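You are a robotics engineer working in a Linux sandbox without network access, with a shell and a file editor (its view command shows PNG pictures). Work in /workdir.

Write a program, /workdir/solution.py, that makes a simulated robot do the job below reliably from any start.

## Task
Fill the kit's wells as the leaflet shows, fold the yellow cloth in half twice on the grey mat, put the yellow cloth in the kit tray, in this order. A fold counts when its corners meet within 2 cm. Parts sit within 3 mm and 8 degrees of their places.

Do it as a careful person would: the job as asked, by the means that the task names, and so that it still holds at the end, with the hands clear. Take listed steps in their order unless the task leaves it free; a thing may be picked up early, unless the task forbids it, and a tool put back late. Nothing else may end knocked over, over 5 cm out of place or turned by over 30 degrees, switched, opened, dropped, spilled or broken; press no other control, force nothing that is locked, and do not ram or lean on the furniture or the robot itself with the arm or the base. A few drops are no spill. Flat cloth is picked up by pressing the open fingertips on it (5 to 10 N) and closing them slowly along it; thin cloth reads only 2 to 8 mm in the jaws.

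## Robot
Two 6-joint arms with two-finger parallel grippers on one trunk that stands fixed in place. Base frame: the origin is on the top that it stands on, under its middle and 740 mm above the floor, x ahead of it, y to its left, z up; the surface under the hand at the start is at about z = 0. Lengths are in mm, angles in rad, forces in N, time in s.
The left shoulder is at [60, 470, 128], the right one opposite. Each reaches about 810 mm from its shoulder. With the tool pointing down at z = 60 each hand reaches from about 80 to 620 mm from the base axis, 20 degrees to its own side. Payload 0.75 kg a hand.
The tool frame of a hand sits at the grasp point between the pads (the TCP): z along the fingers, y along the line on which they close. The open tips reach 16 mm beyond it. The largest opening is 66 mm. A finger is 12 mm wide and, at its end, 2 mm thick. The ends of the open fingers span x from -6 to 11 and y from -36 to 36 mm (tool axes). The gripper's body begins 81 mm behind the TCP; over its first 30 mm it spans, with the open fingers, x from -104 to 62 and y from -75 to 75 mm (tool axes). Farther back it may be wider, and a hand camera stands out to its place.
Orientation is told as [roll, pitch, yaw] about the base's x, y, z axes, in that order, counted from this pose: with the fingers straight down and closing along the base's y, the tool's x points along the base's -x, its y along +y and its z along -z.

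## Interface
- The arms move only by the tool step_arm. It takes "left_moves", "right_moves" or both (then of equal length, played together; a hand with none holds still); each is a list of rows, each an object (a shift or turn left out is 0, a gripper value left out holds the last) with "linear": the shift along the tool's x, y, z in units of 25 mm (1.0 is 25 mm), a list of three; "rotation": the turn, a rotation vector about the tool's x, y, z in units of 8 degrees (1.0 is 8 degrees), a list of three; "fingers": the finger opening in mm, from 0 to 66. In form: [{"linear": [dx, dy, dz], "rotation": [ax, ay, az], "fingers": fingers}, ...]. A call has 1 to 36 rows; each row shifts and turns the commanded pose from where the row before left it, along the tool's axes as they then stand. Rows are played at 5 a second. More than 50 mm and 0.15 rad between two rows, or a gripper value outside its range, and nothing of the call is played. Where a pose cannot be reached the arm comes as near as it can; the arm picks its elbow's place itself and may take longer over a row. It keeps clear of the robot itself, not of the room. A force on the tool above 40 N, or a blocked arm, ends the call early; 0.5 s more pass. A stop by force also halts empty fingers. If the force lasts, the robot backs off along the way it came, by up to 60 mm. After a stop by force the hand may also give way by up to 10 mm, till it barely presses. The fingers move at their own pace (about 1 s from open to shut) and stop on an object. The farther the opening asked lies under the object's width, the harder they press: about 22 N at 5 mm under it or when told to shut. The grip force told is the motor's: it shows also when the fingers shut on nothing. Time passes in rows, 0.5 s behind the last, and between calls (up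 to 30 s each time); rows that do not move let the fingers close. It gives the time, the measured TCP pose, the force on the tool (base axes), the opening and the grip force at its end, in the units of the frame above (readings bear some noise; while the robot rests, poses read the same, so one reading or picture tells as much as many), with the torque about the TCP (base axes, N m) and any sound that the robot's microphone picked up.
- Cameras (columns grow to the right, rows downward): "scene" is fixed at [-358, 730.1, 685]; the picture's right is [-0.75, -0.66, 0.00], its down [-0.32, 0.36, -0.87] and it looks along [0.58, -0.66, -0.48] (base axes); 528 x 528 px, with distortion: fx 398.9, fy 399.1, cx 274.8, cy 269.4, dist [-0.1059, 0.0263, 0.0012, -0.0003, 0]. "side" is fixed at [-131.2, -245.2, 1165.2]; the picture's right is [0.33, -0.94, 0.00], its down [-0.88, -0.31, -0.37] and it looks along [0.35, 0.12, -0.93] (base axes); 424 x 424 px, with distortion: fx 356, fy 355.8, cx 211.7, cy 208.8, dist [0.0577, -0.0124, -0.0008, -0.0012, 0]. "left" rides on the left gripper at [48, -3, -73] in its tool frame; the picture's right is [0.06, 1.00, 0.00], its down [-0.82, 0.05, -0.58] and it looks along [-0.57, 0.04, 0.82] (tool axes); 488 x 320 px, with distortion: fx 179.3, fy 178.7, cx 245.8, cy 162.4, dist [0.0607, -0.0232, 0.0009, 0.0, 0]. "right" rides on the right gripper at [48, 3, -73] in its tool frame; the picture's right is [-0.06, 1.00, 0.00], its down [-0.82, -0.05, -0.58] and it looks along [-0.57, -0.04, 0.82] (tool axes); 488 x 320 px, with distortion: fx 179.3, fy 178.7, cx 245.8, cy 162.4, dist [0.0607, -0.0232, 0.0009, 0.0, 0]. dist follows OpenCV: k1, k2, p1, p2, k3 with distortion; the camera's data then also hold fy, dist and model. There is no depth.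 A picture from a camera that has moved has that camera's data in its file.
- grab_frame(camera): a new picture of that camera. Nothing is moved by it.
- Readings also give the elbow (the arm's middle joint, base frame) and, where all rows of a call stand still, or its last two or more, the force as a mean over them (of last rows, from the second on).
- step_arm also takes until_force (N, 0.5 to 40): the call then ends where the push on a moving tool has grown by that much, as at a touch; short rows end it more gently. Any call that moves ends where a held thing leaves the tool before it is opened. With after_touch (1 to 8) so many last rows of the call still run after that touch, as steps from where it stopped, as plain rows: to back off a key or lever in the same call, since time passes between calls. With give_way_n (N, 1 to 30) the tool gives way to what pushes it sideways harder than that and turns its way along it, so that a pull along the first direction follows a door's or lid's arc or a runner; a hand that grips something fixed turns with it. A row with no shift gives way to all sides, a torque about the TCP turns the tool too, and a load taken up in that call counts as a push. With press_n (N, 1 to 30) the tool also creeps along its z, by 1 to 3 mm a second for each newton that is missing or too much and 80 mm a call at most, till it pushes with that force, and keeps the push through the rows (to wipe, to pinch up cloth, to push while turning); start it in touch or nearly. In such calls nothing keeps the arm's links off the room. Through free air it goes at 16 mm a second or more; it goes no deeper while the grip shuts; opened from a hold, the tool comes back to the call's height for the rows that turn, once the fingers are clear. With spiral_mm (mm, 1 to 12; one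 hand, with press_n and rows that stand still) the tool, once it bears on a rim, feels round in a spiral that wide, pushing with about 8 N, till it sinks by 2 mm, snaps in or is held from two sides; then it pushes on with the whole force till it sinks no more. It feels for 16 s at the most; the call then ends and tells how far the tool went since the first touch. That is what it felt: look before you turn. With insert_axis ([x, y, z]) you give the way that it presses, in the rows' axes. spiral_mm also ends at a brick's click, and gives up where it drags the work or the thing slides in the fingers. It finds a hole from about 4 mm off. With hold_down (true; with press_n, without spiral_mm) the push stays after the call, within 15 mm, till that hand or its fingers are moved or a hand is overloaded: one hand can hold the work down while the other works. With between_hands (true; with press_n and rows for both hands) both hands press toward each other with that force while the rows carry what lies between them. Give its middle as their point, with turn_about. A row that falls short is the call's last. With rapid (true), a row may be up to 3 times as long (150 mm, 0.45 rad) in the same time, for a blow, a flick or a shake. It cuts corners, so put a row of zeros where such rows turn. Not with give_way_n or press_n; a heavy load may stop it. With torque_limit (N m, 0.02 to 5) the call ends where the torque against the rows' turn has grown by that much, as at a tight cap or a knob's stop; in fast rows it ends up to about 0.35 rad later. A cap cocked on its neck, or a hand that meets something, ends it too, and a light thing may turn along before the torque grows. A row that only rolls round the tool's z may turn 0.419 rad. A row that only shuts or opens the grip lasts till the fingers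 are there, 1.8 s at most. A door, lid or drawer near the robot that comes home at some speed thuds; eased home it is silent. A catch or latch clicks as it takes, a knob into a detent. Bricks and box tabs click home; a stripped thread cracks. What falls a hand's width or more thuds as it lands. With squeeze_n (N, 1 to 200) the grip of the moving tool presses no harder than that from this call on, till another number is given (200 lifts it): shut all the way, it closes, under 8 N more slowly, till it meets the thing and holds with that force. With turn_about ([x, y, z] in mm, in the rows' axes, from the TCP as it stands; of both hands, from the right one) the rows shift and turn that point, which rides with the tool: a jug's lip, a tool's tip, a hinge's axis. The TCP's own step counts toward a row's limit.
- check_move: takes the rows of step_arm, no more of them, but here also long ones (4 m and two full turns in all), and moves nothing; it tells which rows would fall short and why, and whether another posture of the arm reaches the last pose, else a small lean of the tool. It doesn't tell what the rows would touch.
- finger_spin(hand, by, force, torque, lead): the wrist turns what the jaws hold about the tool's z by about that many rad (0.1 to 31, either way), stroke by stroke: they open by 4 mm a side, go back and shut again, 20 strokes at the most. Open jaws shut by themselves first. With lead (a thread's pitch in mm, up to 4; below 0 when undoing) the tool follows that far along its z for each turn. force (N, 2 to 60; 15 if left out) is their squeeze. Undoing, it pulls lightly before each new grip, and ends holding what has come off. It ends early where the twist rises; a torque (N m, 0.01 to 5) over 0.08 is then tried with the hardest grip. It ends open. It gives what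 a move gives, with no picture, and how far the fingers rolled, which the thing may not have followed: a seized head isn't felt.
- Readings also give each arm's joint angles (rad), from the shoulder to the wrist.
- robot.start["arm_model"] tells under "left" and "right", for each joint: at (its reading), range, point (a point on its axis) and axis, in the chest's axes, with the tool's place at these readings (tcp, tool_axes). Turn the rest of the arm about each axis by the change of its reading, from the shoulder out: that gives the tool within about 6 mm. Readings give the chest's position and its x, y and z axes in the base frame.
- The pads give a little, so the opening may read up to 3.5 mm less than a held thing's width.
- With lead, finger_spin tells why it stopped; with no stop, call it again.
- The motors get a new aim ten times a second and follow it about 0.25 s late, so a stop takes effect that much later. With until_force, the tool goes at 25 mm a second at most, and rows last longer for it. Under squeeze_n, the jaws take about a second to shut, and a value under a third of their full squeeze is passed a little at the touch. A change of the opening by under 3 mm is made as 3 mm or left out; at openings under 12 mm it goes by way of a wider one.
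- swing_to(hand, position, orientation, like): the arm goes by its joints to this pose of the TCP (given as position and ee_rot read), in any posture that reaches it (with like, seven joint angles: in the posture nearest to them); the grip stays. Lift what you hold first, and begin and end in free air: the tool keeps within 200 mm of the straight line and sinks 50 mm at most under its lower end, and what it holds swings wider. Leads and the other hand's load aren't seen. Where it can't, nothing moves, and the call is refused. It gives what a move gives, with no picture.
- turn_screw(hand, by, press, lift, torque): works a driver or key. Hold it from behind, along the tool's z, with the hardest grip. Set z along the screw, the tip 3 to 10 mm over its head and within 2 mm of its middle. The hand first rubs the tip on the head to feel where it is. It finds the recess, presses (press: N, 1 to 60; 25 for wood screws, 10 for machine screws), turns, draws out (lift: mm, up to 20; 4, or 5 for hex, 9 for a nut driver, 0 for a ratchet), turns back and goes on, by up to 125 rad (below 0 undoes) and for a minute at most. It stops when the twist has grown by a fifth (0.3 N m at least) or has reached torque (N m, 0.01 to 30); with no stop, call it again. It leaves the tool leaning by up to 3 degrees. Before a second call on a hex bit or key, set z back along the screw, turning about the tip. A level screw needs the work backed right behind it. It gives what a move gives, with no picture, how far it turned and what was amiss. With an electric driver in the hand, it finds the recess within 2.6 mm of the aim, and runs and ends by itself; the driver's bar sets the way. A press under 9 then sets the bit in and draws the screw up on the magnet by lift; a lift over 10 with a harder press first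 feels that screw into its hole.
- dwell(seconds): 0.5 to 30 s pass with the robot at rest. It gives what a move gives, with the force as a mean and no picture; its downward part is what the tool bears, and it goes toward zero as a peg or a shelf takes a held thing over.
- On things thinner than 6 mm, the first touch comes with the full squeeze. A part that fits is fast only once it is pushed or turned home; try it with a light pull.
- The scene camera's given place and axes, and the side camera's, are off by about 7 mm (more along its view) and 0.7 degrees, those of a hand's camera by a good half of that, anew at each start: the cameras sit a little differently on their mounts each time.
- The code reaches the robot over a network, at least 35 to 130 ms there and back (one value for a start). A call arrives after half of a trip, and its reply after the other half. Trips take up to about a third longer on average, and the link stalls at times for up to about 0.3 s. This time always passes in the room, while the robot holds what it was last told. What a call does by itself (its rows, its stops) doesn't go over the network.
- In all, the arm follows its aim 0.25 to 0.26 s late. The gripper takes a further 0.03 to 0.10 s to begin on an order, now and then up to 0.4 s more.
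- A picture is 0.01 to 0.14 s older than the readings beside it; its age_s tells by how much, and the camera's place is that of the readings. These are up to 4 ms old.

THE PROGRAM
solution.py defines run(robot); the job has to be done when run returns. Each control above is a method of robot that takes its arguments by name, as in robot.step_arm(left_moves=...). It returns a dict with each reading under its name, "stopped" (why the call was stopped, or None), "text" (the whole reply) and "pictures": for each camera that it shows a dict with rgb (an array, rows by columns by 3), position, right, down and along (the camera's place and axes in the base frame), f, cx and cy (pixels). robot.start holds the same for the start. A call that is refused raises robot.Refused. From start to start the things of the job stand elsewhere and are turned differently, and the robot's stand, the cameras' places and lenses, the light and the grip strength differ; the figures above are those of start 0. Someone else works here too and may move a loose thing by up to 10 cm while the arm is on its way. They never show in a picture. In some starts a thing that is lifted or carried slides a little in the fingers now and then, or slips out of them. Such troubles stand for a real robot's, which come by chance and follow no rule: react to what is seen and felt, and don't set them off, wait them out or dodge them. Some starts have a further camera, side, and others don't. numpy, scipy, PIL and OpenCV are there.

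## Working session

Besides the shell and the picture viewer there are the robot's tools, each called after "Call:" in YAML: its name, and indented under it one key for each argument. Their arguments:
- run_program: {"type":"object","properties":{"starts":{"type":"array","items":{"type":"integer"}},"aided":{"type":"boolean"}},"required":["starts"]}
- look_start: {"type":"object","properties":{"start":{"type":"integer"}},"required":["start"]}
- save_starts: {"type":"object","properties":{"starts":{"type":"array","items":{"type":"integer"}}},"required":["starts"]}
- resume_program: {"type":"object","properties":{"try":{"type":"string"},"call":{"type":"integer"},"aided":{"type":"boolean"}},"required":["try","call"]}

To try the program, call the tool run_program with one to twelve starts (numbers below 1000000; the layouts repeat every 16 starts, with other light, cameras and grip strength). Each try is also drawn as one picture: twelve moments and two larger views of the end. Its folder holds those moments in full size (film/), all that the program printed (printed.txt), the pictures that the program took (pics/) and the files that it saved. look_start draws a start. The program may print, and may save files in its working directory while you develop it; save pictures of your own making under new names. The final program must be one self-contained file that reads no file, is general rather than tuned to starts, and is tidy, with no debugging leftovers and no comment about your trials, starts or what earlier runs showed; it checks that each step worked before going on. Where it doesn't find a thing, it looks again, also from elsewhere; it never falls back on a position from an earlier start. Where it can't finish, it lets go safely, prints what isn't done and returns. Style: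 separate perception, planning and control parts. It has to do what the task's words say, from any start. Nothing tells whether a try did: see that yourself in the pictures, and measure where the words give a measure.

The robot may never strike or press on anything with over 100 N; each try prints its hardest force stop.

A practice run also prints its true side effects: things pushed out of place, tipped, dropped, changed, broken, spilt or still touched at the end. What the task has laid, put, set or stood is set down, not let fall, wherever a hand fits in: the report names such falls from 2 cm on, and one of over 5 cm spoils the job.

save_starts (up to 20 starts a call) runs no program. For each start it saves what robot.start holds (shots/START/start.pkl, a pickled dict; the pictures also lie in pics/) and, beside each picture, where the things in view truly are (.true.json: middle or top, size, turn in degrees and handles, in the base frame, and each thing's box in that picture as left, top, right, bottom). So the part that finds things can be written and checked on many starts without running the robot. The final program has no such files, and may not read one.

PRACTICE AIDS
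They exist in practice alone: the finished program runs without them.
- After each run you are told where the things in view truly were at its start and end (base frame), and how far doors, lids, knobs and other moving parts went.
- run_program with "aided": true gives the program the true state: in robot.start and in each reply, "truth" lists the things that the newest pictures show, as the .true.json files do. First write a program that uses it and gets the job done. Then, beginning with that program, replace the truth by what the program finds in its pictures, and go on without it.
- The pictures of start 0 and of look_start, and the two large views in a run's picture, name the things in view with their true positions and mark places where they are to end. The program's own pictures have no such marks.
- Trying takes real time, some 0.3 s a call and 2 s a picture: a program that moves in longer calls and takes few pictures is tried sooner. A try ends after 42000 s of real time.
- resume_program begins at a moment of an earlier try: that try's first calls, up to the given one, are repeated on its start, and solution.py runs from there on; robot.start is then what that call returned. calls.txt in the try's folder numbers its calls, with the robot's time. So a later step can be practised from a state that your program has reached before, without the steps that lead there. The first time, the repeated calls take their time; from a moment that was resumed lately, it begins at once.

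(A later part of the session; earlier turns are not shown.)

```bash
cd /workdir; cat src/80_job.py src/82_kit.py src/40_find_parts.py src/20_parts.py
```

```text
# ======================================================================================
# The job: getting to know the table
# ======================================================================================

# Poses from which the hands look the table over, high above all on it: x, y, z, yaw and pitch in degrees.
SURVEY = [{"left": (270, 300, 300, -30, 10), "right": (230, -270, 300, 0, 15)},
          {"left": (340, 330, 240, 10, 20), "right": (330, -400, 250, -10, 20)},
          {"left": (290, 260, 190, -50, -10), "right": (330, -330, 200, 55, 10)},
          {"left": (240, 230, 260, -90, 5), "right": (230, -290, 165, 90, 5)},
          {"left": (250, 240, 170, -150, 10), "right": (250, -170, 165, 115, 15)},
          {"left": (290, 200, 190, -115, -15), "right": (270, -100, 230, 60, 10)},
          {"left": (280, 70, 170, -95, -10), "right": (230, -230, 165, 30, 15)},
          {"left": (170, 70, 200, -60, -5), "right": (190, -300, 190, -15, -15)}]


def look_over(driver, rise):
    """Takes both hands through the survey's poses, raised by rise; gives their views and sets their cameras' mounts by them."""
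    for name, arm in driver.arms.items():
        arm.errors = np.zeros_like(arm.errors)
        driver.synchronise(name)
    driver.move({name: Pose(at_height(hand.pose.p - 30 * X, max(hand.pose.p[2], 280)), hand.pose.R) for name, hand in driver.hands.items()},
                gaps=dict.fromkeys(driver.hands, FULL_GAP))
    views, mounts = [], {name: [] for name in driver.hands}
    for stop in SURVEY:
        driver.move({name: tool_pose(spot[:3] + rise * Z, spot[3] * DEG, spot[4] * DEG) for name, spot in stop.items()}, rest=1)
        for name in stop:
            views.append(driver.look(name))
            mounts[name].append(driver.hands[name].read.inverse() * views[-1].read_pose)
    for name, arm in driver.arms.items():
        arm.mount = Pose(np.mean([m.p for m in mounts[name]], 0), Rotation.from_matrix([m.R for m in mounts[name]]).mean().as_matrix())
    for view in views:
        arm = driver.arms[view.hand]
        view.joints = arm.read_joints(view.read_pose * arm.mount.inverse())
    return views


def survey(driver):
    """Finds the things on the table and calibrates the arms on them; gives the scene and a rough outline of the cloth."""
    for rise in (0, 25, 50):
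        views = look_over(driver, rise)
        scene = calibrate(driver.arms, views)
        if scene:
            found = {part: search_part(views, part, scene) for part in PARTS}
            LOG("parts", [pose and pose.p for pose in found.values()])
            scene.parts = {part: pose for part, pose in found.items() if pose}
            return scene, Outline(views, scene, scene.mat.p, 500, 4)
    raise Unfinished("the mat and the tray can't be made out")


# ======================================================================================
# The job: filling the wells
# ======================================================================================

class Kit(Worker):
    """Puts the parts into their wells with the right hand."""

    def __init__(self, driver, scene):
        super().__init__(driver, scene, "right")

    def fill(self):
        self.driver.move({"left": PARKS["left"]})
        for part in PARTS:
            if part not in self.scene.parts:
                self.find(part, [])
        for part in PARTS:
            self.put_in(part)
        self.travel(PARKS["right"], FULL_GAP)

    def put_in(self, part):
        for _ in range(7):
            grasp, seat = plan_transfer(self.hand.arm, self.scene, part)
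            hold = self.pick(part, grasp)
            if hold:
                origin, grasp = self.scene.parts[part], self.hand.goal
                try:
                    self.insert(part, hold, self.scene.tray.inverse() * seat)
                    self.scene.seated.append(part)
                    return
                except Hindered as reason:
                    LOG("HINDERED", part.name, reason, self.hand.gap)
                    if self.hand.holds:
                        self.put_back(part, grasp)
                        self.scene.parts[part] = origin
            self.find(part, [at_height(self.scene.parts.pop(part).p, 0)])
        raise Unfinished(f"the {part.name} doesn't go into its well")

    def find(self, part, likely):
        """Looks for a part at the likely spots, then all over the table."""
        self.load = np.zeros((0, 3))
        self.move(Pose(at_height(self.hand.goal.p, max(self.hand.goal.p[2], 140)), self.hand.goal.R), speed=120)
        views = []
        for spots in filter(len, (likely, SEARCH_SPOTS[:2], SEARCH_SPOTS[2:])):
            views += self.look_round(spots, FULL_GAP)
            pose = search_part(views, part, self.scene)
            LOG("again", part.name, pose and pose.p)
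            if pose:
                self.scene.parts[part] = pose
                return self.check_tray()
        raise Unfinished(f"the {part.name} isn't found standing anywhere")

    def check_tray(self):
        """Looks whether the tray is where it was, and else finds it anew."""
        self.travel(PARKS["right"], FULL_GAP)
        views, known = [self.driver.look("right")], self.scene.tray
        tray = fit_tray([without_parts(views[0], self.scene)], known)
        if tray and norm(tray.p - known.p) < 4:
            return
        self.driver.swing(self.scene, "left", PARKS["left"], FULL_GAP)
        for spots in ([known.p], SEARCH_SPOTS[:3], SEARCH_SPOTS[3:]):
            views += self.look_round(spots, FULL_GAP)
            guess = find_tray(views)
            tray = fit_tray(sorted(views, key=lambda view: norm(view.pose.p - guess.p))[:3], guess, spread=15)
            if tray:
                self.scene.set_tray(tray)
                return self.travel(PARKS["right"], FULL_GAP)
        raise Unfinished("the tray can't be found")

    def aim_at(self, part, grasp):
        """Looks at the part, and gives the grasp moved to where it stands; None if it is gone."""
        pose = fit_resting_part([self.driver.look("right")], part, self.scene.parts[part])
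        if pose is None:
            return None
        shift, self.scene.parts[part] = pose.p - self.scene.parts[part].p, pose
        LOG("aim", part.name, shift)
        return grasp.shifted(shift)

    def pick(self, part, grasp):
        """Grasps a standing part; gives its pose in the tool frame, or None."""
        self.travel(grasp.shifted((part.height - part.grip_height + 20) * Z), open_gap(part))
        grasp = self.aim_at(part, grasp)
        if grasp is None:
            return None
        self.driver.settle({"right": grasp.shifted((self.hand.goal.p[2] - grasp.p[2]) * Z)}, tolerance=2.5)
        if self.move(grasp, speed=70):
            return None
        grasp = self.aim_at(part, grasp)
        if grasp is None:
            return None
        self.driver.settle({"right": grasp}, tolerance=1.1)
        hold = self.hand.pose.inverse() * Pose(self.scene.parts[part].p, rotation(grasp.facing * Z))
        self.driver.grip({"right": 0})
        LOG("gripped", self.hand.gap, hold(part.grip_height * Z))
        if abs(self.hand.gap + 3 - 2 * part.radius_at(part.grip_height)) > 9:
            self.driver.grip({"right": open_gap(part)})
            return None
        return hold.shifted(-hold(part.grip_height * Z)[1] * Y)

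    def put_back(self, part, grasp):
        """Stands the held part where it was taken, feeling for the table since it may have slid in the fingers."""
        slide = (part.height - part.grip_height) * Z
        if norm((self.hand.goal.p - grasp.p)[:2]) > 25:
            self.load = np.r_[self.load, self.load - slide @ grasp.R]
            self.travel(grasp.shifted(slide), without=[part])
        for _ in range(2):
            self.move(grasp, speed=22, until_force=6)
        self.driver.grip({"right": open_gap(part)})

    def insert(self, part, hold, seat):
        """Carries the held part to its seat, given in the tray's frame, and lets go there."""
        scene, hand = self.scene, self.hand
        above = seat.shifted((FOAM_TOP + 13 - TRAY_FLOOR) * Z)
        lookout = above.shifted(-66 * X * (part.mark == "black"))
        self.load = hold(part.rings(np.linspace(0, part.height, 6)))
        route = lowest_route(hand.arm, scene, hand.goal.shifted(8 * Z), scene.tray * above * hold.inverse(),
                             np.r_[hand_points(hand.gap), self.load], 10, [part])
        stopped = self.move(route[0], speed=60) or self.move(route[1:] + [scene.tray * lookout * hold.inverse()], speed=130)
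        for _ in range(8):
            scene.parts[part] = hand.pose * hold
            if stopped not in (None, OUT_OF_REACH) or not hand.holds:
                raise Hindered("the part has slipped or met something")
            hold = self.line_up(part, hold, above)
            self.lower(scene.tray * seat * hold.inverse())
            foot = (scene.tray * seat).inverse()((hand.pose * hold).p)
            LOG("down", foot, hand.force, hand.gap)
            if foot[2] < 11:
                return self.release(part, scene.tray * seat)
            stopped = self.move([scene.tray * pose * hold.inverse() for pose in (above, lookout)], speed=40)
        raise Hindered("the part jams")

    def line_up(self, part, hold, above):
        """Measures the held part and the tray, and sets the part's foot over its well; gives how it is held."""
        view = self.driver.look("right")
        seen = fit_held_part(view, part, self.hand.pose, hold)
        if seen is None:
            raise Hindered("the part isn't seen in the fingers")
        LOG("held", seen.p - hold.p, rotation_vector(seen.R @ hold.R.T) / DEG, self.hand.gap)
        self.scene.parts[part] = self.hand.pose * seen
        tray = fit_tray([without_parts(view, self.scene)], self.scene.tray)
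        if tray is None:
            raise Hindered("the tray isn't where it was")
        self.scene.set_tray(tray)
        goal = tray * above * seen.inverse()
        if norm(goal.p - self.hand.pose.p) > 4:
            self.move(goal, speed=70)
        self.driver.settle({"right": goal}, seen.p, 1.2, 2)
        LOG("lined", self.hand.pose(seen.p) - goal(seen.p))
        return seen

    def lower(self, seated):
        """Lowers the held part into its well, in steps that are each aimed anew till it is at the rim."""
        rim = FOAM_TOP - TRAY_FLOOR
        for height in (rim + 8, rim + 4):
            self.hand.accept()
            self.move(seated.shifted(height * Z), speed=20)
        self.hand.accept()
        self.move([seated.shifted((rim + 1) * Z), seated.shifted(-6 * Z)], speed=22, until_force=5)

    def release(self, part, seat):
        """Lets go of a part in its well, and looks whether it stands there."""
        self.driver.grip({"right": release_gap(part)})
        self.load = np.zeros((0, 3))
        self.scene.parts[part] = seat
        self.move(self.hand.goal.shifted((part.height - part.grip_height + 22) * Z), speed=100)
        if not (is_seen_at([self.driver.look("right")], part, seat) or is_seen_at(self.look_round([at_height(seat.p, 0)], FULL_GAP), part, seat)):
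            raise Hindered("the part isn't seen in its well")


# ======================================================================================
# Perception: the kit's parts
# ======================================================================================

def part_edges(part, eye):
    """The outline and the rims of a part that show from a point in its frame."""
    heights, radii = np.r_[0, part.heights, part.height], np.r_[0, part.radii, 0]
    colours = ["foot"] + [ring[2] for ring in part.profile[1:]] + ["top"]
    normals = unit(np.c_[np.diff(heights), -np.diff(radii)])
    facing, distance, edges = bearing(eye), max(norm(eye[:2]), 1e-6), []
    needed = radii[:-1] * normals[:, 0] + (heights[:-1] - eye[2]) * normals[:, 1]
    angles = (np.arange(24) + 0.5) * np.pi / 12
    in_front = distance * normals[:, :1] * np.cos(angles) > needed[:, None]
    for band in range(1, len(normals)):
        z, radius, (out, up) = heights[band], radii[band], normals[band]
        marked = radius > 8 and colours[band - 1] != colours[band]
        ring = Edge.circle(z * Z, radius, facing + angles[(in_front[band - 1] != in_front[band]) | (marked & in_front[band])])
        middle = normals[band - 1] + normals[band]
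        edges.append(Edge(ring.points, ring.along, middle[0] * ring.outward + middle[1] * Z))
        length = heights[band + 1] - z
        if length > 7 and abs(needed[band]) < distance * out:
            for side in heading(facing + np.array([1, -1]) * np.arccos(needed[band] / (distance * out))):
                foot, head = radius * side + z * Z, radii[band + 1] * side + heights[band + 1] * Z
                edges.append(Edge.line(foot + 2 * unit(head - foot), head - 2 * unit(head - foot), out * side + up * Z, int(1 + length / 5)))
    edge = Edge.joined(edges)
    shown = part.is_clear(edge.points, eye, np.arange(1.0, 110, 2), -0.3)
    return Edge(edge.points[shown], edge.along[shown], edge.outward[shown])


def part_sighter(part):
    return lambda view, camera, reach: sight(view, camera, part_edges(part, camera.p), view.rgb, reach, 14)


def part_template(part, eye):
    """The coloured spots of a part that show from a point in its frame, and spots just beside them."""
    heights = np.arange(3, part.height - 2, 4)
    top = np.r_[[part.height * Z], part.rings([part.height], 8, -0.4 * part.radii[-1])]
    template = []
    for colour in sorted({ring[2] for ring in part.profile} & set(COLOURS)):
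        own = [z for z in heights if part.colour_at(z) == colour]
        on = np.r_[part.rings(own), top[:len(top) * (part.colour_at(part.height) == colour)]]
        beside = np.r_[part.rings(own[::2], 16, 4), part.rings([max(own) + 2], 16, 4)]
        template += [(colour, on[part.is_clear(on, eye, np.arange(4.0, 110, 3), 1.2)]),
                     ("not " + colour, beside[part.is_clear(beside, eye, np.arange(-110.0, 110, 3), 2)])]
    return template


def part_likeness(views, part, poses):
    """For each of some poses close together, how well the views agree with it; about 1 for each view that does."""
    origins, turns = np.array([pose.p for pose in poses]), np.array([pose.R.T for pose in poses])
    total = 0
    for view in views:
        template = [entry for entry in part_template(part, poses[len(poses) // 2].inverse()(view.pose.p)) if len(entry[1])]
        for colour, points in template:
            weight = 1 if colour.endswith(part.mark) else 0.3
            total = total + weight * (0.35 if colour.startswith("not") else 0.65) / len(points) * likeness(
                view, [(colour, points)], lambda points: points @ turns + origins[:, None])
    return total


def shows_colours(views, part, pose, above=0.0):
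    """The share of the part's coloured spots in sight above a height that have their colour, and the count of those in sight."""
    agree = []
    for view in views:
        for colour, points in part_template(part, pose.inverse()(view.pose.p))[::2]:
            values, seen = view.lookup(view.colour(colour), view.project(pose(points)))
            agree.extend(values[seen & (pose(points)[:, 2] > above)] > 0)
    return np.sum(agree) / max(len(agree), 1), len(agree)


def is_seen_at(views, part, seat):
    """Whether the views show the part standing out of its well."""
    share, count = shows_colours(views, part, seat, FOAM_TOP)
    LOG("seen", part.name, round(share, 2), count)
    return count >= 5 and share > 0.5


def fit_part(views, part, place, spread, axes):
    """The pose place(x) of a part by its edges, from x = 0 or from where on a grid its colours fit; None if not there."""
    options = grid(*axes)
    scores = part_likeness(views, part, [place(x) for x in options]) - 0.01 * norm(options / spread)
    fits = []
    for start, weight in ((0, 1.15), (options[scores.argmax()], 1)):
        pose, agreeing = track(views, part_sighter(part), lambda x: place(start + x), spread, (5, 3, 2))
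        share, count = shows_colours(views, part, pose)
        if agreeing >= 15 and count >= 5 and share > 0.55:
            fits.append((weight * agreeing * share, pose))
    return max(fits, key=lambda fit: fit[0])[1] if fits else None


def fit_resting_part(views, part, pose, reach=12):
    shifts = np.arange(-reach, reach + 1, 2.0)
    return fit_part(views, part, on_table(pose), [6, 6, 0.01], (shifts, shifts, [0]))


def fit_held_part(view, part, tool, hold):
    """The pose of a part in the tool frame; it may have slid in the fingers or swung about them."""
    def place(x):
        return tool * Pose(PAD).nudged(np.r_[x, 0]) * Pose(-PAD) * hold

    view = copy.copy(view)
    view.hide_fingers(tool.inverse() * view.pose, 2, PAD[0])
    pose = fit_part([view], part, place, [1.5, 1, 2, 0.02, 0.05],
                    (np.arange(-6, 7, 2), [-1.5, 0, 1.5], np.arange(-6, 19, 3), [0], np.arange(-18, 19, 3) * DEG))
    return pose and tool.inverse() * pose


def without_parts(view, scene):
    """Marks the parts as hiding what lies behind them in a view, and gives the view."""
    for part, pose in scene.parts.items():
        view.hide(pose(part.rings(part.heights)))
    return view


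def search_part(views, part, scene):
    """Looks for a standing part all over the table and in the tray's bay; None if it isn't found."""
    heights = [z for z in np.arange(part.height - 1, 8, -6) if part.colour_at(z) == part.mark][:5]
    template = [(part.mark, np.r_[np.outer(heights, Z), part.rings(heights[:1], 4, -0.5 * part.radius_at(heights[0]))]),
                ("not " + part.mark, part.rings(heights[-1:], 6, 16))]
    places = grid(np.arange(20, 640, 6), np.arange(-620, 400, 6), [0])
    places = places[room_for(scene, places[:, None] + 6 * Z, without=PARTS) > 5]
    scores = likeness_on_table(views, template, places)
    for _ in range(4):
        best = places[scores.argmax()]
        guess = Pose(at_height(best, scene.floor_at(best)))
        near = sorted((view for view in views if shows_colours([view], part, guess)[1] >= 5), key=lambda view: norm(view.pose.p - guess.p))
        pose = near and fit_resting_part(near[:5], part, guess, reach=8)
        if pose:
            return pose
        scores[norm(places - best) < 30] = -np.inf
    return None


@dataclass(eq=False)
class Part:
    """A round part of the kit and its well.

    The profile runs from the foot up: height, radius, and the colour of the band below that height.
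    The mark is the colour by which the part is found.
    """
    name: str
    well_y: float
    well_radius: float
    grip_height: float
    mark: str
    profile: list

    def __post_init__(self):
        self.heights, self.radii = np.array([ring[:2] for ring in self.profile], float).T
        self.height, self.radius = self.heights[-1], self.radii.max()
        self.well = Pose([WELLS_X, self.well_y, TRAY_FLOOR])

    def radius_at(self, z):
        return np.interp(z, self.heights, self.radii, left=0, right=0)

    def colour_at(self, z):
        return self.profile[np.clip(np.searchsorted(self.heights, z), 1, len(self.profile) - 1)][2]

    def rings(self, heights, spokes=12, beyond=0.0):
        """Points round the part at these heights, on its surface or so far beyond it."""
        z, angle = grid(heights, np.arange(spokes) * 2 * np.pi / spokes).T
        return (self.radius_at(z)[:, None] + beyond) * heading(angle) + z[:, None] * Z

    def is_clear(self, points, eye, reaches, room):
        """Whether the line from each point toward the eye stays that much outside the part at these reaches."""
        line = points[:, None] + unit(eye - points)[:, None] * reaches[:, None]
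        inside = (line[..., 2] > 0) & (line[..., 2] < self.height)
        return ~(inside & (norm(line[..., :2]) < self.radius_at(line[..., 2]) + room)).any(1)


# In the order of the leaflet's steps.
PARTS = [
    Part("swab tube", -57.6, 13.73, 62, "purple",
         [(0, 12.1, "pale"), (1, 13.1, "pale"), (71.7, 13.1, "pale"), (83.5, 13.1, "purple")]),
    Part("air blower", -9.6, 19.85, 38, "black",
         [(0, 16.1, "black"), (3.5, 17, "black"), (7.5, 17.9, "black"), (12.3, 18.7, "black"), (18, 19.1, "black"),
          (23.6, 19.2, "black"), (29.3, 18.8, "black"), (35, 18, "black"), (40.7, 16.6, "black"), (45.4, 15, "black"),
          (50.2, 12.7, "black"), (54, 10.1, "black"), (57.8, 6.1, "black"), (65.5, 6.1, "steel"), (69.5, 3, "steel"),
          (97.3, 1.5, "steel")]),
    Part("dust brush", -99.4, 11.16, 41, "red",
         [(0, 9, "red"), (1, 10, "red"), (37.6, 10, "red"), (50.4, 9.5, "steel"), (69, 11.7, "black")]),
    Part("spray bottle", 98.6, 17.28, 52, "green",
         [(0, 15.6, "pale"), (1, 16.6, "pale"), (65.3, 16.6, "pale"), (76.7, 10.5, "pale"), (99.5, 10.5, "green")]),
    Part("putty jar", 45.4, 22.95, 37, "orange",
         [(0, 21, "rust"), (1, 22, "rust"), (8.6, 22, "rust"), (30, 22, "pale"), (44.7, 22, "orange")]),
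]
```

```bash
cd /workdir; cat src/45_find_cloth.py; cat dev/harness.py dev/job.py dev/bench.py dev/replay.py
```

```text
# ======================================================================================
# Perception: the cloth
# ======================================================================================

# The forms that the cloth takes in turn, and for each the least and the greatest lengths of its sides, its greatest skew in
# degrees and the greatest stray of its outline.
SHEET, STRIP, PACKET = range(3)
FORMS = {SHEET: (286, 312, 4, 10.5), STRIP: ([138, 138, 280, 280], [156, 156, 312, 312], 5, 14), PACKET: (134, 164, 4.5, 5)}


@dataclass(eq=False)
class Corner:
    """A corner of the cloth's outline: its tip, the way into it, how much it looks like one of the cloth's own, and its place on the outline."""
    tip: np.ndarray
    inward: np.ndarray
    merit: float
    place: int


class Outline:
    """The outline of the cloth within a square round a spot, each place as the views from most nearly above show it."""

    def __init__(self, views, scene, spot, half, cell, height=1.5):
        self.origin, count = at_height(spot, height) - [half, half, 0], int(2 * half / cell)
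        axis = (np.arange(count) + 0.5) * cell - 0.5
        points = self.origin + np.stack(np.meshgrid(axis, axis, [0]), -1)[:, :, 0]
        values, weights = [], []
        for view in views:
            pixels, sight = view.project(points).astype(np.float32), points - view.pose.p
            values.append(cv2.remap(view.yellowness, pixels, None, cv2.INTER_LINEAR))
            weights.append(view.lookup(view.hidden, pixels)[1] * (300 * sight[..., 2] / norm(sight) ** 2) ** 16)
        best = np.max(weights, 0)
        value = np.average(values, 0, np.array(weights) + 1e-30)
        value[(best == 0) | (abs(scene.leaflet.inverse()(points)) < LEAFLET_HALF + 9 * Z).all(-1)] = 0
        size = (int(count * cell),) * 2
        self.unseen = cv2.copyMakeBorder(cv2.resize(np.uint8(best == 0), size)[1:-1, 1:-1], 1, 1, 1, 1, cv2.BORDER_CONSTANT, value=1)
        sheen = (value > 0.18) & (abs(scene.mat.inverse()(points)) < MAT_HALF + [-8, -8, 99]).all(-1)
        value = np.maximum(value, 0.6 * cv2.erode(np.uint8(sheen), np.ones((3, 3)), iterations=int(4 / cell)))
        mask = np.uint8(cv2.resize(value.astype(np.float32), size, interpolation=cv2.INTER_CUBIC) > 0.45)
        contours = cv2.findContours(mask, cv2.RETR_EXTERNAL, cv2.CHAIN_APPROX_NONE)[0]
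        contour = max(contours, key=cv2.contourArea, default=np.zeros((1, 1, 2), np.int32))
        self.area = cv2.contourArea(contour)
        self.mask = cv2.drawContours(np.zeros_like(mask), [contour], 0, 1, -1)
        self.centre = self.origin * [1, 1, 0] + np.r_[np.argwhere(self.mask).mean(0)[::-1], 0]
        self.points = self.origin * [1, 1, 0] + self.evened(contour[::-1, 0])
        self.sure = self.at(cv2.dilate(self.unseen, np.ones((7, 7))), self.points) == 0

    @staticmethod
    def evened(contour):
        """Points 1 mm apart on a closed line of cells."""
        line = gaussian_filter1d(contour.astype(float), 1, axis=0, mode="wrap")
        line = np.r_[line, line[:1]]
        run = np.r_[0, np.cumsum(norm(np.diff(line, axis=0)))]
        steps = np.arange(0, max(run[-1], 1))
        return np.c_[np.interp(steps, run, line[:, 0]), np.interp(steps, run, line[:, 1]), 0 * steps]

    def at(self, image, points):
        cells = np.clip(np.rint(points - self.origin).astype(int), 0, len(image) - 1)
        return image[cells[..., 1], cells[..., 0]]

    def along(self, place, steps):
        return self.points[(place + np.asarray(steps)) % len(self.points)]

    def corners(self):
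        """The outline's outward corners, anticlockwise: the sharp ones, and those whose tip is tucked in."""
        places, found = np.arange(len(self.points)), []
        for step, corner_at in ((12, self.sharp_corner), (40, self.blunt_corner)):
            ahead, behind = (unit(self.along(places, sign * step) - self.points) for sign in (1, -1))
            opening = np.arctan2(np.cross(ahead, behind)[:, 2], (ahead * behind).sum(1)) % (2 * np.pi)
            sharpest = (opening == minimum_filter1d(opening, 7 + 2 * step, mode="wrap")) & (opening < 150 * DEG)
            found += map(corner_at, np.flatnonzero(sharpest & minimum_filter1d(self.sure, 31, mode="wrap")))
        kept = []
        for corner in sorted(found, key=lambda corner: -corner.merit):
            if all(norm(self.points[corner.place] - self.points[other.place]) > 28 for other in kept):
                kept.append(corner)
        return sorted(kept, key=lambda corner: corner.place)

    def outer_corners(self):
        """Four different corners that lie far out along the diagonals, anticlockwise from the near right one; the cloth's own go first."""
        ways = heading((np.arange(4) - 1.5) * np.pi / 2)
        corners = self.corners() + [self.sharp_corner(place) for place in (self.points @ ways.T).argmax(0)]
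        tips = np.array([corner.tip for corner in corners])
        merits = tips @ ways.T + [[50 * corner.merit] for corner in corners]
        fours = itertools.product(*np.argsort(-merits, 0)[:5].T)
        return [corners[index] for index in max(fours, key=lambda four: merits[four, range(4)].sum() - 1e3 * (pdist(tips[list(four)]) < 30).sum())]

    def arms_at(self, place, first, last):
        """The outline's two stretches on either side of a place: their middles and ways, the angle between them and how crooked they are."""
        arms = np.array([self.along(place, sign * np.arange(first, last)) for sign in (1, -1)])
        half = (last - first) // 2
        middles, ways = arms.mean(1), unit(arms[:, half:].mean(1) - arms[:, :half].mean(1))
        angle = np.arctan2(np.cross(*ways)[2], ways[0] @ ways[1]) % (2 * np.pi)
        return middles, ways, angle, abs(np.cross(arms - middles[:, None], ways[:, None])[..., 2]).mean()

    def sharp_corner(self, place):
        middles, ways, angle, crooked = self.arms_at(place, 4, 27)
        blunt = abs(np.cross(self.points[place] - middles, ways)[:, 2]).mean()
        merit = np.exp(-((angle - 88 * DEG) / (30 * DEG)) ** 2 - (crooked / 0.8) ** 2 - (blunt / 3.5) ** 2)
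        return Corner(self.points[place], unit(ways.sum(0)), merit, place)

    def blunt_corner(self, place):
        middles, ways, angle, crooked = self.arms_at(place, 30, 90)
        if abs(angle - 88 * DEG) > 45 * DEG:
            return self.sharp_corner(place)
        tip = middles[0] + ways[0] * np.cross(middles[1] - middles[0], ways[1])[2] / np.sin(angle)
        merit = 0.6 * np.exp(-((angle - 85 * DEG) / (30 * DEG)) ** 2 - (crooked / 2) ** 2 - (norm(self.points - tip).min() / 25) ** 2)
        return Corner(tip, unit(ways.sum(0)), merit, place) if merit > 0.1 else self.sharp_corner(place)

    def edge(self, first, second):
        """The outline from one corner on to another."""
        return np.r_[[first.tip], self.along(first.place, np.arange(30, (second.place - first.place) % len(self.points) - 29)), [second.tip]]

    def foothold(self, tip, inner, gap):
        """The place nearest to a corner at which both fingertips, open by gap along inner, stand on the cloth; None if there is none."""
        axes = np.array([inner, np.cross(Z, inner)])
        steps = grid(np.arange(10, 75, 1.5), np.arange(-54, 55, 1.5))
        feet = np.r_[[(-gap / 2 - 7, 0)], grid([-gap / 2, gap / 2], [-13, 13])] @ axes
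        steps = steps[self.at(self.mask, tip + steps[:, None] @ axes + feet).all(1)]
        return tip + steps[(abs(steps) @ [2.5, 1]).argmin()] @ axes if len(steps) else None

    def side_line(self, start, end):
        """The straight line, in homogeneous form, that fits the outline between two of its corners."""
        x, y, _ = placed(*start[:2], bearing(end - start)).inverse()(self.points).T
        near = self.points[(abs(y) < 25) & (x > 15) & (x < norm(end - start) - 15)]
        along_x, along_y, x, y = cv2.fitLine(np.float32(np.r_[near, [start, end]][:, :2]), cv2.DIST_HUBER, 0, 0.01, 0.001).ravel().astype(float)
        return np.cross([x, y, 1], [along_x, along_y, 0])

    def quad(self, way):
        """The points in which the lines of the four sides meet, anticlockwise, the first side running most nearly in this way."""
        turn = cv2.minAreaRect(self.points[:, :2].astype(np.float32))[2] * DEG
        tips = self.points[(self.points @ heading(turn + (np.arange(4) + 0.5) * np.pi / 2).T).argmax(0)]
        lines = np.array([self.side_line(*ends) for ends in zip(tips, np.roll(tips, -1, 0))])
        meets = np.cross(np.roll(lines, 1, 0), lines)
        tips = np.nan_to_num(meets / (meets[:, 2:] + 1e-9)) * [1, 1, 0]
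        return np.roll(tips, -(unit(np.roll(tips, -1, 0) - tips) @ way).argmax(), 0)

    def long_way(self, toward):
        """The way in which the quad's longer sides run, the one of the two that leads more toward another."""
        tips = self.quad(X)
        along = unit(max(tips[[1, 2]].sum(0) - tips[[0, 3]].sum(0), tips[[2, 3]].sum(0) - tips[[0, 1]].sum(0), key=norm))
        return along * np.sign(along @ toward)

    def shape(self):
        """The lengths of the quad's sides from the shortest up, how far its corners are from square, and how far the outline strays from it."""
        tips = self.quad(X)
        sides = np.roll(tips, -1, 0) - tips
        beyond = np.cross(self.points[:, None] - tips, unit(sides))[..., 2]
        return np.sort(norm(sides)), np.arcsin(abs((unit(sides) * np.roll(unit(sides), 1, 0)).sum(1)).max()), abs(beyond.max(1)).max()

    def has_form(self, form, slack=0.0):
        """Whether the outline is that of the cloth lying in this form, to within some slack."""
        sides, skew, stray = self.shape()
        least, most, most_skew, most_stray = FORMS[form]
        return (sides > np.subtract(least, slack)).all() and (sides < most).all() and skew < (most_skew + slack / 4) * DEG and stray < most_stray + slack

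    def lies_in_bay(self, tray):
        x, y, _ = tray.inverse()(self.points).T
        return -TRAY_RIM[0] < x.min() and x.max() < FOAM_FRONT + 8 and abs(y).max() < TRAY_RIM[1]

    def has_moved(self, view):
        """Whether a view shows bare table well inside the outline."""
        inside = np.argwhere(cv2.erode(self.mask, np.ones((21, 21)))[::4, ::4])[:, ::-1] * 4
        values, seen = view.lookup(view.yellowness, view.project(self.origin + np.c_[inside, np.zeros(len(inside))]))
        LOG("bare", seen.sum(), (values[seen] < 0.12).sum())
        return (values[seen] < 0.12).sum() > 25 + 0.03 * seen.sum()
import sys,pickle,time,traceback,shutil
sys.path.insert(0,'/workdir/dev')
import numpy as np
import prog as P
np.set_printoptions(precision=1,suppress=True,linewidth=200)
class Proxy:
    """records every call; keeps the truth; say() writes to log.txt"""
    def __init__(s,robot):
        s._r=robot; s.start=robot.start; s.Refused=robot.Refused; s.calls=[]; s.truth={}; s.t0=time.time(); s.time=0; s.f=open('log.txt','w'); s.keep={}; s.n=0; s.dump=open('log.pkl','wb')
        s._note('start',{},robot.start); shutil.copy('/workdir/dev/prog.py','prog_used.py')
    def _note(s,name,kw,r):
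        for t in r.get('truth',[]) or []:
            if 'centre' in t and not(t['name']=='leaflet' and t['centre'][1]>500): s.truth[t['name']]=t
        s.time=r.get('time',s.time); s.last=r
        pickle.dump(dict(name=name,kw=kw,reply=dict(r),truth=dict(s.truth),time=s.time),s.dump); s.calls.append(dict(name=name))
    def __getattr__(s,name):
        if name.startswith('_'): raise AttributeError(name)
        def call(**kw):
            r=getattr(s._r,name)(**kw); s.n+=1; s._note(name,kw,r)
            if r.get('stopped') and 'until_force' not in kw: s.say('STOP',r['stopped'][:150])
            return r
        return call
    def say(s,*a): print(f'[{s.n} {s.time:.0f}s]',*a,file=s.f,flush=True)
    def corners(s): return np.array(s.truth['yellow cloth']['own_corners'])
    def save(s): pickle.dump(dict(keep=s.keep),s.dump); s.dump.flush(); s.say('real',round(time.time()-s.t0))
def harnessed(body):
    def run(robot):
        r=Proxy(robot); P.LOG=r.say; P.ROBOT=r
        try: body(r)
        except BaseException: r.say(traceback.format_exc()); print(traceback.format_exc().splitlines()[-1][:80])
        finally: r.save()
    return run
"""the whole job under the harness: logs the truth beside what the program sees"""
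import os,re
from harness import *
from prog import *
START=int(re.search(r'start(\d+)',os.getcwd()).group(1)) if 'start' in os.getcwd() else 0
def ints(a): return np.round(a).astype(int).tolist()
class TimeUp(BaseException): pass
def apart(r):
    C=r.corners(); return np.sort(norm(C[:,None]-C)[np.triu_indices(4,1)])
def hooks(r,cap=1e9,after=None):
    """after(r,cloth) runs after each look"""
    r.keep.update(looks=[],snaps=[]); survey0=P.survey; make0=P.Cloth.make; r.move=r.made=None
    def survey(d):
        scene,o=survey0(d); tc=r.truth['kit tray']['centre']; r.off=scene.tray*placed(tc[0],tc[1],0).inverse(); r.d=d
        r.keep.update(arms=d.arms,scene=scene,off=r.off); return scene,o
    def make(c,move): r.move=move; make0(c,move); r.made=move
    def which(c):
        dist=norm((r.off(r.corners())-c.tip)[:,:2]); return f'c{dist.argmin()}@{dist.min():.0f} m{c.merit:.2f}'
    def looked(c,n):
        idx=[i for i,x in enumerate(r.calls) if x['name']=='grab_frame'][-n]; C=r.off(r.corners()); t=r.truth['yellow cloth']; s,sk,st=c.outline.shape()
        m=r.made; r.made=None; kind=m.kind if m else 'none'; r.keep['looks'].append((kind,idx,len(r.calls)))
        seen=('| seen',round(c.outline.area/900),ints(s),round(sk/DEG,1),round(st,1),'ok' if c.outline.has_form(c.form) else 'not')
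        if kind in ('first fold','second fold','smooth','stow'):
            end,way=(np.mean([s.poses[i](TIP) for s in m.sweeps.values()],0) for i in (-1,-2)); laid=placed(*end[:2],bearing(end-way))
            r.say('RESULT',kind,'pairs',ints(apart(r)),'C',ints(laid.inverse()(C)),t['top_z'],*seen)
        else: r.say('LOOK',kind,n,ints(C),ints(apart(r)),t['lies_open'],t['top_z'],*seen)
        if after: after(r,c,kind)
        if r.time>cap and (c.form==0 or c.spoilt): raise TimeUp
    def snap(tag):
        m=r.move; sw=m.sweeps
        if not (tag in ('second fold pinch','clasp down','smooth pinch','stow pinch','smooth land') or (tag.endswith('pinch') and not m.force)): return
        n0=len(r.calls); [r.d.look(n) for n in (min(sw),'scene')]; r.keep['snaps'].append((tag,n0,len(r.calls))); C=r.off(r.corners())
        if m.kind=='second fold':
            a,b=(sw[n].poses[1 if tag.endswith(('tent','down','sunk','pinch')) else -1](TIP) for n in ('left','right')); f=line_across(a,b)[0]
        elif m.kind in ('smooth','stow'):
            p=r.d.hands['right'].pose; f=placed(*p(TIP)[:2],bearing(-sw['right'].side*p.R[:,1]))
        else: f=Pose()
        r.say(tag,ints(f.inverse()(C)),[ints(f.inverse()(r.d.hands[n].pose(TIP))) for n in sorted(sw)],[r.d.hands[n].gap for n in sorted(sw)],r.truth['yellow cloth']['top_z'])
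    P.survey,P.Cloth.make,P.WHICH,P.LOOKED,P.SNAP=survey,make,which,looked,snap
def job(cap=1e9,after=None,before=None):
    def body(r):
        hooks(r,cap,after)
        if before: before(r)
        P.print=lambda *a: (r.say('PRINT',*a),print(*a))
        try: P.run(r)
        except TimeUp: r.say('time up')
    return harnessed(body)
"""helpers for second-fold benches"""
from job import *
def near_parts_only():
    put0=P.Kit.put_in
    def put_in(k,part):
        x,y,_=k.scene.parts[part].p
        if y>-175 and x<440: put0(k,part)
    P.Kit.put_in=put_in
def stack(r,tag):
    """the corners from the bottom up as they lay at the landing, in the place's frame"""
    C=PACKET_PLACES[0].inverse()(r.off(r.corners()))[r.order]
    r.say('STACK',tag,round(pdist(C).max(),1),np.round(C[[0,2,3]]-C[1],0).astype(int).tolist(),ints(C[1]),r.truth['yellow cloth']['top_z'])
def note_order(r):
    C=PACKET_PLACES[0].inverse()(r.off(r.corners())); r.order=np.lexsort((-C[:,2],C[:,0]<C[:,0].mean()))[[0,1,3,2]]
"""rebuilds what an unaided try saw from its pics: unaided(run) -> arms, scene, views (with .call, .time, .pic), looks"""
import sys,json,os; sys.path.insert(0,'/workdir/dev')
from orth import *
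def unaided(run):
    d=f'/workdir/runs/{run}'; n=int(run.split('start')[1]); start=pickle.load(open(f'/workdir/shots/{n}/start.pkl','rb'))
    calls=[l.split() for l in open(d+'/calls.txt')]; grabs=[(int(c[0]),float(c[1])) for c in calls if c[3]=='grab_frame']
    files=sorted((f for f in glob.glob(d+'/pics/*.png') if not f.split('/')[-1].startswith('000')),key=lambda f:int(f.split('/')[-1].split('_')[0]))
    assert len(files)==len(grabs),(len(files),len(grabs))
    class Lazy(View):
        def __init__(s,f):
            j=json.load(open(f[:-3]+'json')); j['rgb']=cv2.imread(f)[...,::-1]; View.__init__(s,j); s.rgb8=j['rgb']; del s.rgb
        def __getattr__(s,k):
            if k=='rgb': return s.rgb8.astype(np.float32)
            raise AttributeError(k)
    class R: pass
    R.start=start; dr=Driver(R()); views=[]
    for f,(c,t) in zip(files,grabs):
        v=Lazy(f); v.pic=f.split('/')[-1].split('_')[0]; v.hand=f[:-4].split('_')[-1]; v.gap=65.9; v.call=v.index=c; v.time=t
        if v.hand in dr.arms: views.append(v)
    if os.path.exists(d+'/cal.pkl'): arms,sc=pickle.load(open(d+'/cal.pkl','rb'))
    else:
        arms=dr.arms
        for v in views[:16]: a=arms[v.hand]; v.joints=a.read_joints(v.read_pose*a.mount.inverse())
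        sc=calibrate(arms,views[:16]); pickle.dump((arms,sc),open(d+'/cal.pkl','wb'))
    for v in views:
        a=arms[v.hand]; v.joints=a.read_joints(v.read_pose*a.mount.inverse()); v.pose=a.true_pose(v.joints)*a.true_mount(); v.tool=a.true_pose(v.joints); v.hide_fingers(a.true_mount()); v._colours={}
    looks=[]; cur=[]
    for v in views[16:]:
        high=v.pose.p[2]>283 and abs(abs(v.tool.facing)-np.pi/2)<.5
        if cur and (not high or v.hand!=cur[-1].hand or v.time-cur[-1].time>8):
            if len(cur)>=3: looks.append(cur)
            cur=[]
        if high: cur.append(v)
    if len(cur)>=3: looks.append(cur)
    return arms,sc,views,looks
def thumb(views,mid,half,cell):
    im=top(views,mid,half,cell).astype(float); y=(im[...,0]+im[...,1])/2-im[...,2]>50
    lo,hi=np.percentile(im[y][:,1],[1,99.5]) if y.any() else (0,255); g=np.clip((im[...,1]-lo)/(hi-lo),0,1)*215+40
    return np.where(y[...,None],g[...,None]*[1,1,.6],im*.5).astype(np.uint8).copy()
if __name__=='__main__':
    arms,sc,views,looks=unaided(sys.argv[1]); ims=[];labels=[]; out=[]
    for k,L in enumerate(looks):
        spot=np.mean([v.pose.p for v in L],0); o=Outline(L,sc,at_height(spot,0),400,2); s,sk,st=o.shape()
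        print(k,f'[{L[0].call} {L[0].time:.0f}s]',L[0].hand[0],len(L),np.round(o.centre[:2]).astype(int),round(o.area/900),np.round(s).astype(int),round(sk/DEG,1),round(st,1),[f for f in range(3) if o.has_form(f)])
        ims.append(thumb(L,at_height(o.centre,1),200,2.5)); labels.append(f'{k}'); out.append(o)
        for v in L: v._colours={}
    pickle.dump((ims,labels),open('/tmp/thumbs.pkl','wb')); sheet(ims,10,labels=labels)
```

```bash
cd /workdir; cat dev/f2layers.py; python3 dev/f2layers.py 040 041 042 2>&1 | tail -70; sed -n 240,300p runs/045_start214/calls.txt | cut -c1-150
```

```text
"""corner offsets of fold 2 by layer (bottom T, bottom B, top B, top T), in the laid frame"""
import re,glob,sys,ast,numpy as np
def rows(runs):
  for f in sorted(sum((glob.glob(f'/workdir/runs/{r}_start*/log.txt') for r in runs),[])):
    first=pin=gap=None
    for l in open(f):
        m=re.search(r'RESULT (first fold|second fold|stow) pairs (\[.*?\]) C (\[\[.*?\]\]) ([\d.]+) \| seen \d+ (\[.*\]) ([\d.]+) ([\d.]+)',l)
        p=re.search(r'second fold pinch (\[\[.*?\]\]) (\[\[.*?\]\]) (\[.*?\])',l)
        if p: pin=np.array(ast.literal_eval(p[1])); gap=ast.literal_eval(p[3])
        if m and m[1]=='first fold': first=np.array(ast.literal_eval(m[3]))
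        if m and m[1]=='second fold' and pin is not None:
            C=np.array(ast.literal_eval(m[3])); yield f.split('/')[-2],first,pin,gap,C,max(ast.literal_eval(m[2])),float(m[7]); pin=None
if __name__=='__main__':
    for name,first,pin,gap,C,worst,st in sorted(rows(sys.argv[1:]),key=lambda r:r[5]):
        if worst>45: continue
        print(name[1:3]+name[9:],'L%d'%(int(name[9:])%16),worst,st,gap,'f1',first[:,2].tolist(),'pin',' '.join('%d,%d'%tuple(p[:2]) for p in pin),'| C',' '.join('%d,%d,%d'%tuple(p) for p in C))
42184 L8 7 1.6 [4.7, 4.2] f1 [3, 5, 4, 1] pin -118,-87 115,-81 115,-84 -118,-86 | C -111,-96,6 -107,-93,1 -111,-93,2 -111,-94,4
42186 L10 7 3.1 [6.0, 4.8] f1 [2, 5, 3, 1] pin -113,-87 118,-84 118,-87 -115,-86 | C -111,-91,6 -111,-87,1 -113,-90,2 -111,-91,4
40154 L10 8 3.4 [5.2, 4.6] f1 [2, 5, 3, 1] pin -115,-85 111,-86 112,-88 -119,-84 | C -107,-92,7 -107,-90,1 -113,-90,2 -114,-88,5
41166 L6 10 4.4 [4.6, 4.8] f1 [4, 1, 2, 3] pin 113,-89 112,-91 -117,-88 -108,-88 | C -105,-94,1 -112,-91,4 -114,-94,7 -105,-92,7
41168 L8 10 2.0 [5.7, 5.4] f1 [6, 5, 3, 1] pin -112,-85 120,-84 119,-84 -116,-88 | C -108,-89,10 -107,-91,1 -112,-89,1 -111,-91,6
42175 L15 10 1.6 [6.2, 4.8] f1 [6, 13, 4, 5] pin -116,-86 112,-82 113,-86 -120,-86 | C -112,-88,10 -108,-85,1 -111,-86,2 -114,-87,9
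40159 L15 11 2.3 [5.1, 4.4] f1 [4, 17, 6, 3] pin -117,-88 109,-85 110,-89 -119,-89 | C -110,-90,10 -106,-86,1 -111,-88,2 -113,-88,8
41167 L7 12 2.8 [5.9, 6.2] f1 [5, 3, 1, 3] pin -119,-88 114,-84 116,-88 -118,-86 | C -119,-87,12 -112,-83,4 -121,-83,8 -122,-84,10
40160 L0 13 4.1 [4.8, 2.9] f1 [10, 5, 1, 1] pin 111,-86 112,-88 -110,-89 -107,-94 | C -92,-93,1 -103,-91,1 -105,-95,2 -102,-99,4
42179 L3 13 3.7 [5.5, 3.1] f1 [3, 7, 1, 1] pin -119,-86 107,-87 114,-88 -115,-86 | C -115,-88,6 -105,-86,1 -118,-88,2 -118,-84,5
40160 L0 14 2.5 [4.8, 2.9] f1 [11, 1, 1, 2] pin 114,-87 111,-86 -121,-87 -116,-89 | C -106,-92,1 -112,-87,4 -119,-90,6 -113,-90,8
40162 L2 14 2.6 [4.9, 3.2] f1 [3, 9, 6, 1] pin -114,-90 113,-87 116,-88 -117,-88 | C -110,-96,6 -102,-89,1 -114,-90,1 -115,-93,3
41168 L8 14 3.1 [6.2, 4.9] f1 [2, 8, 1, 1] pin -116,-90 116,-86 118,-89 -116,-89 | C -104,-104,5 -91,-103,1 -102,-106,2 -104,-104,4
40155 L11 15 2.9 [4.8, 3.0] f1 [2, 10, 4, 1] pin -118,-86 114,-90 116,-91 -118,-84 | C -109,-95,6 -100,-96,1 -110,-96,1 -114,-93,4
41174 L14 15 3.4 [6.0, 3.1] f1 [9, 3, 1, 1] pin -116,-89 112,-89 114,-92 -119,-89 | C -112,-91,13 -104,-95,1 -114,-93,2 -114,-92,4
40151 L7 16 4.7 [4.8, 5.2] f1 [9, 1, 1, 1] pin 118,-87 114,-87 -115,-84 -112,-89 | C -106,-85,1 -120,-76,3 -119,-80,5 -114,-86,6
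40151 L7 16 7.0 [4.4, 5.2] f1 [10, 1, 1, 2] pin 112,-91 110,-94 -118,-88 -113,-89 | C -96,-106,1 -104,-104,6 -110,-101,6 -108,-100,8
40155 L11 16 6.5 [4.8, 5.2] f1 [3, 3, 1, 1] pin -116,-89 114,-84 117,-88 -116,-86 | C -106,-99,5 -105,-94,1 -115,-93,2 -120,-91,3
40157 L13 16 3.5 [3.9, 4.5] f1 [4, 1, 1, 5] pin 115,-86 116,-87 -116,-86 -109,-89 | C -94,-101,1 -106,-99,4 -109,-101,6 -103,-98,9
40161 L1 16 3.2 [4.8, 4.0] f1 [4, 5, 4, 1] pin -109,-91 111,-86 115,-87 -114,-91 | C -104,-98,5 -91,-94,1 -100,-93,1 -107,-98,1
41165 L5 16 2.3 [4.2, 3.1] f1 [3, 6, 4, 1] pin -114,-87 117,-85 119,-85 -115,-87 | C -106,-92,6 -91,-93,1 -102,-90,1 -107,-93,4
41170 L10 16 3.9 [4.2, 3.1] f1 [3, 4, 2, 1] pin -112,-84 113,-89 113,-91 -118,-84 | C -105,-96,6 -94,-100,1 -105,-98,1 -109,-97,3
41173 L13 16 2.8 [4.6, 4.0] f1 [2, 5, 2, 1] pin -110,-87 119,-86 119,-86 -115,-88 | C -103,-103,6 -92,-105,1 -108,-101,1 -108,-105,4
41174 L14 16 2.1 [4.2, 2.9] f1 [2, 12, 5, 2] pin -110,-91 114,-86 115,-87 -117,-88 | C -111,-94,7 -100,-87,1 -110,-88,1 -115,-90,6
42181 L5 16 3.2 [4.1, 3.2] f1 [1, 8, 1, 1] pin -117,-86 109,-86 113,-89 -116,-83 | C -112,-95,5 -99,-91,1 -111,-94,1 -115,-90,3
42183 L7 16 4.0 [5.0, 4.3] f1 [4, 9, 3, 2] pin -121,-83 108,-88 114,-86 -119,-82 | C -112,-91,9 -100,-93,1 -115,-91,2 -114,-90,8
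40159 L15 17 3.0 [4.4, 3.0] f1 [4, 6, 5, 1] pin -120,-81 104,-86 109,-89 -120,-85 | C -109,-84,8 -98,-87,1 -111,-86,1 -114,-84,4
40162 L2 17 3.9 [4.8, 3.6] f1 [2, 7, 1, 1] pin -117,-85 110,-93 115,-91 -119,-89 | C -100,-103,8 -91,-108,1 -105,-105,2 -108,-104,4
41164 L4 17 8.6 [4.3, 4.6] f1 [3, 12, 6, 2] pin -110,-88 115,-84 113,-87 -112,-85 | C -103,-98,8 -108,-85,1 -115,-87,2 -115,-88,6
41170 L10 18 2.9 [3.6, 2.9] f1 [2, 3, 1, 1] pin -112,-84 113,-87 116,-91 -115,-84 | C -104,-96,5 -90,-99,1 -105,-98,1 -108,-95,2
41167 L7 19 3.4 [4.6, 5.1] f1 [6, 12, 5, 3] pin -120,-81 105,-90 116,-89 -116,-88 | C -108,-92,11 -93,-96,1 -108,-92,1 -108,-96,11
42176 L0 19 2.9 [4.5, 3.0] f1 [5, 11, 5, 3] pin -120,-85 107,-87 112,-87 -119,-84 | C -110,-93,10 -93,-94,1 -105,-95,3 -110,-92,8
40156 L12 20 3.3 [4.9, 3.1] f1 [2, 2, 1, 1] pin -118,-85 106,-91 114,-90 -117,-85 | C -107,-94,5 -92,-92,1 -106,-94,1 -112,-90,2
40158 L14 20 5.1 [4.6, 3.6] f1 [5, 18, 4, 2] pin -119,-83 108,-89 112,-93 -119,-82 | C -114,-86,9 -100,-92,1 -117,-87,2 -117,-84,8
42177 L1 20 5.9 [4.8, 3.7] f1 [5, 6, 5, 1] pin -121,-82 111,-88 111,-91 -121,-84 | C -113,-82,10 -97,-91,1 -107,-88,2 -115,-84,2
40156 L12 21 8.8 [4.3, 3.1] f1 [3, 6, 5, 1] pin -116,-82 113,-87 115,-88 -120,-83 | C -110,-86,5 -93,-97,1 -100,-98,2 -112,-88,2
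42182 L6 21 7.3 [4.8, 4.4] f1 [4, 1, 3, 4] pin 108,-92 111,-94 -122,-87 -120,-88 | C -98,-98,1 -106,-96,8 -116,-91,7 -112,-89,9
40158 L14 22 12.7 [4.3, 3.6] f1 [12, 1, 1, 1] pin 97,-96 94,-96 -111,-88 -102,-95 | C -90,-101,1 -92,-100,5 -109,-90,4 -94,-96,6
42185 L9 22 3.0 [5.3, 3.1] f1 [4, 15, 2, 2] pin -117,-83 108,-83 115,-87 -117,-83 | C -106,-92,7 -91,-77,1 -106,-86,1 -105,-91,6
41163 L3 24 6.3 [4.7, 3.1] f1 [5, 13, 6, 3] pin -105,-95 113,-86 113,-88 -111,-89 | C -92,-106,9 -94,-83,1 -100,-92,2 -102,-98,7
42180 L4 24 7.0 [4.7, 3.4] f1 [12, 1, 1, 1] pin -119,-82 112,-87 114,-85 -119,-81 | C -113,-87,13 -94,-94,1 -107,-89,1 -111,-88,1
41166 L6 25 11.9 [4.0, 2.3] f1 [6, 1, 2, 1] pin 112,-84 113,-88 -118,-80 -113,-84 | C -97,-94,1 -114,-89,6 -119,-84,5 -113,-87,7
42178 L2 29 9.1 [4.5, 2.2] f1 [3, 5, 4, 1] pin -113,-85 116,-84 131,-80 -115,-89 | C -108,-93,6 -101,-97,1 -129,-91,1 -109,-97,4
42179 L3 29 12.7 [10.5, 4.7] f1 [3, 12, 5, 2] pin -105,-94 115,-83 117,-85 -111,-90 | C -98,-98,6 -112,-82,1 -120,-80,1 -107,-94,6
41169 L9 32 3.8 [5.1, 5.5] f1 [5, 1, 2, 6] pin 112,-86 96,-64 -119,-85 -116,-86 | C -90,-92,1 -87,-69,9 -110,-88,16 -108,-89,22
41171 L11 38 17.7 [4.2, 4.5] f1 [3, 12, 2, 1] pin -96,-100 118,-82 121,-80 -100,-97 | C -91,-102,6 -110,-86,1 -121,-80,2 -92,-100,4
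40152 L8 42 22.8 [7.4, 1.9] f1 [6, 11, 4, 2] pin -104,-93 113,-73 126,-71 -106,-93 | C -94,-97,5 -105,-83,1 -129,-75,1 -95,-96,1
240 376.5 s step_arm
241 381.6 s step_arm
242 381.7 s grab_frame
243 383.0 s step_arm
244 383.1 s grab_frame
245 384.4 s step_arm
246 384.5 s grab_frame
247 385.8 s step_arm
248 385.9 s grab_frame
249 390.2 s step_arm
250 393.5 s step_arm
251 399.5 s step_arm
252 399.6 s grab_frame
253 399.7 s grab_frame
254 401.0 s step_arm
255 401.8 s step_arm
256 403.3 s step_arm
257 404.7 s step_arm
258 405.5 s step_arm
259 407.0 s step_arm
260 408.0 s step_arm
261 416.1 s step_arm
262 417.3 s dwell
263 418.4 s dwell
264 419.6 s dwell
265 422.2 s step_arm
266 423.8 s step_arm
267 424.7 s step_arm
268 427.9 s step_arm
269 429.8 s step_arm
270 433.1 s step_arm
271 437.5 s step_arm
272 437.6 s grab_frame
273 438.9 s step_arm
274 439.0 s grab_frame
275 440.3 s step_arm
276 440.4 s grab_frame
277 441.7 s step_arm
278 441.8 s grab_frame
279 447.6 s step_arm
280 450.8 s step_arm
281 456.8 s step_arm
282 456.9 s grab_frame
283 457.1 s grab_frame
284 458.4 s step_arm
285 459.2 s step_arm
286 460.6 s step_arm
287 461.5 s step_arm
288 462.3 s step_arm
289 463.5 s step_arm
290 464.6 s step_arm
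291 473.2 s step_arm
292 475.9 s step_arm
293 477.5 s step_arm
294 481.3 s step_arm
295 485.4 s step_arm
296 489.2 s step_arm
297 490.5 s step_arm
298 491.3 s step_arm
299 493.2 s step_arm
300 494.4 s step_arm
```

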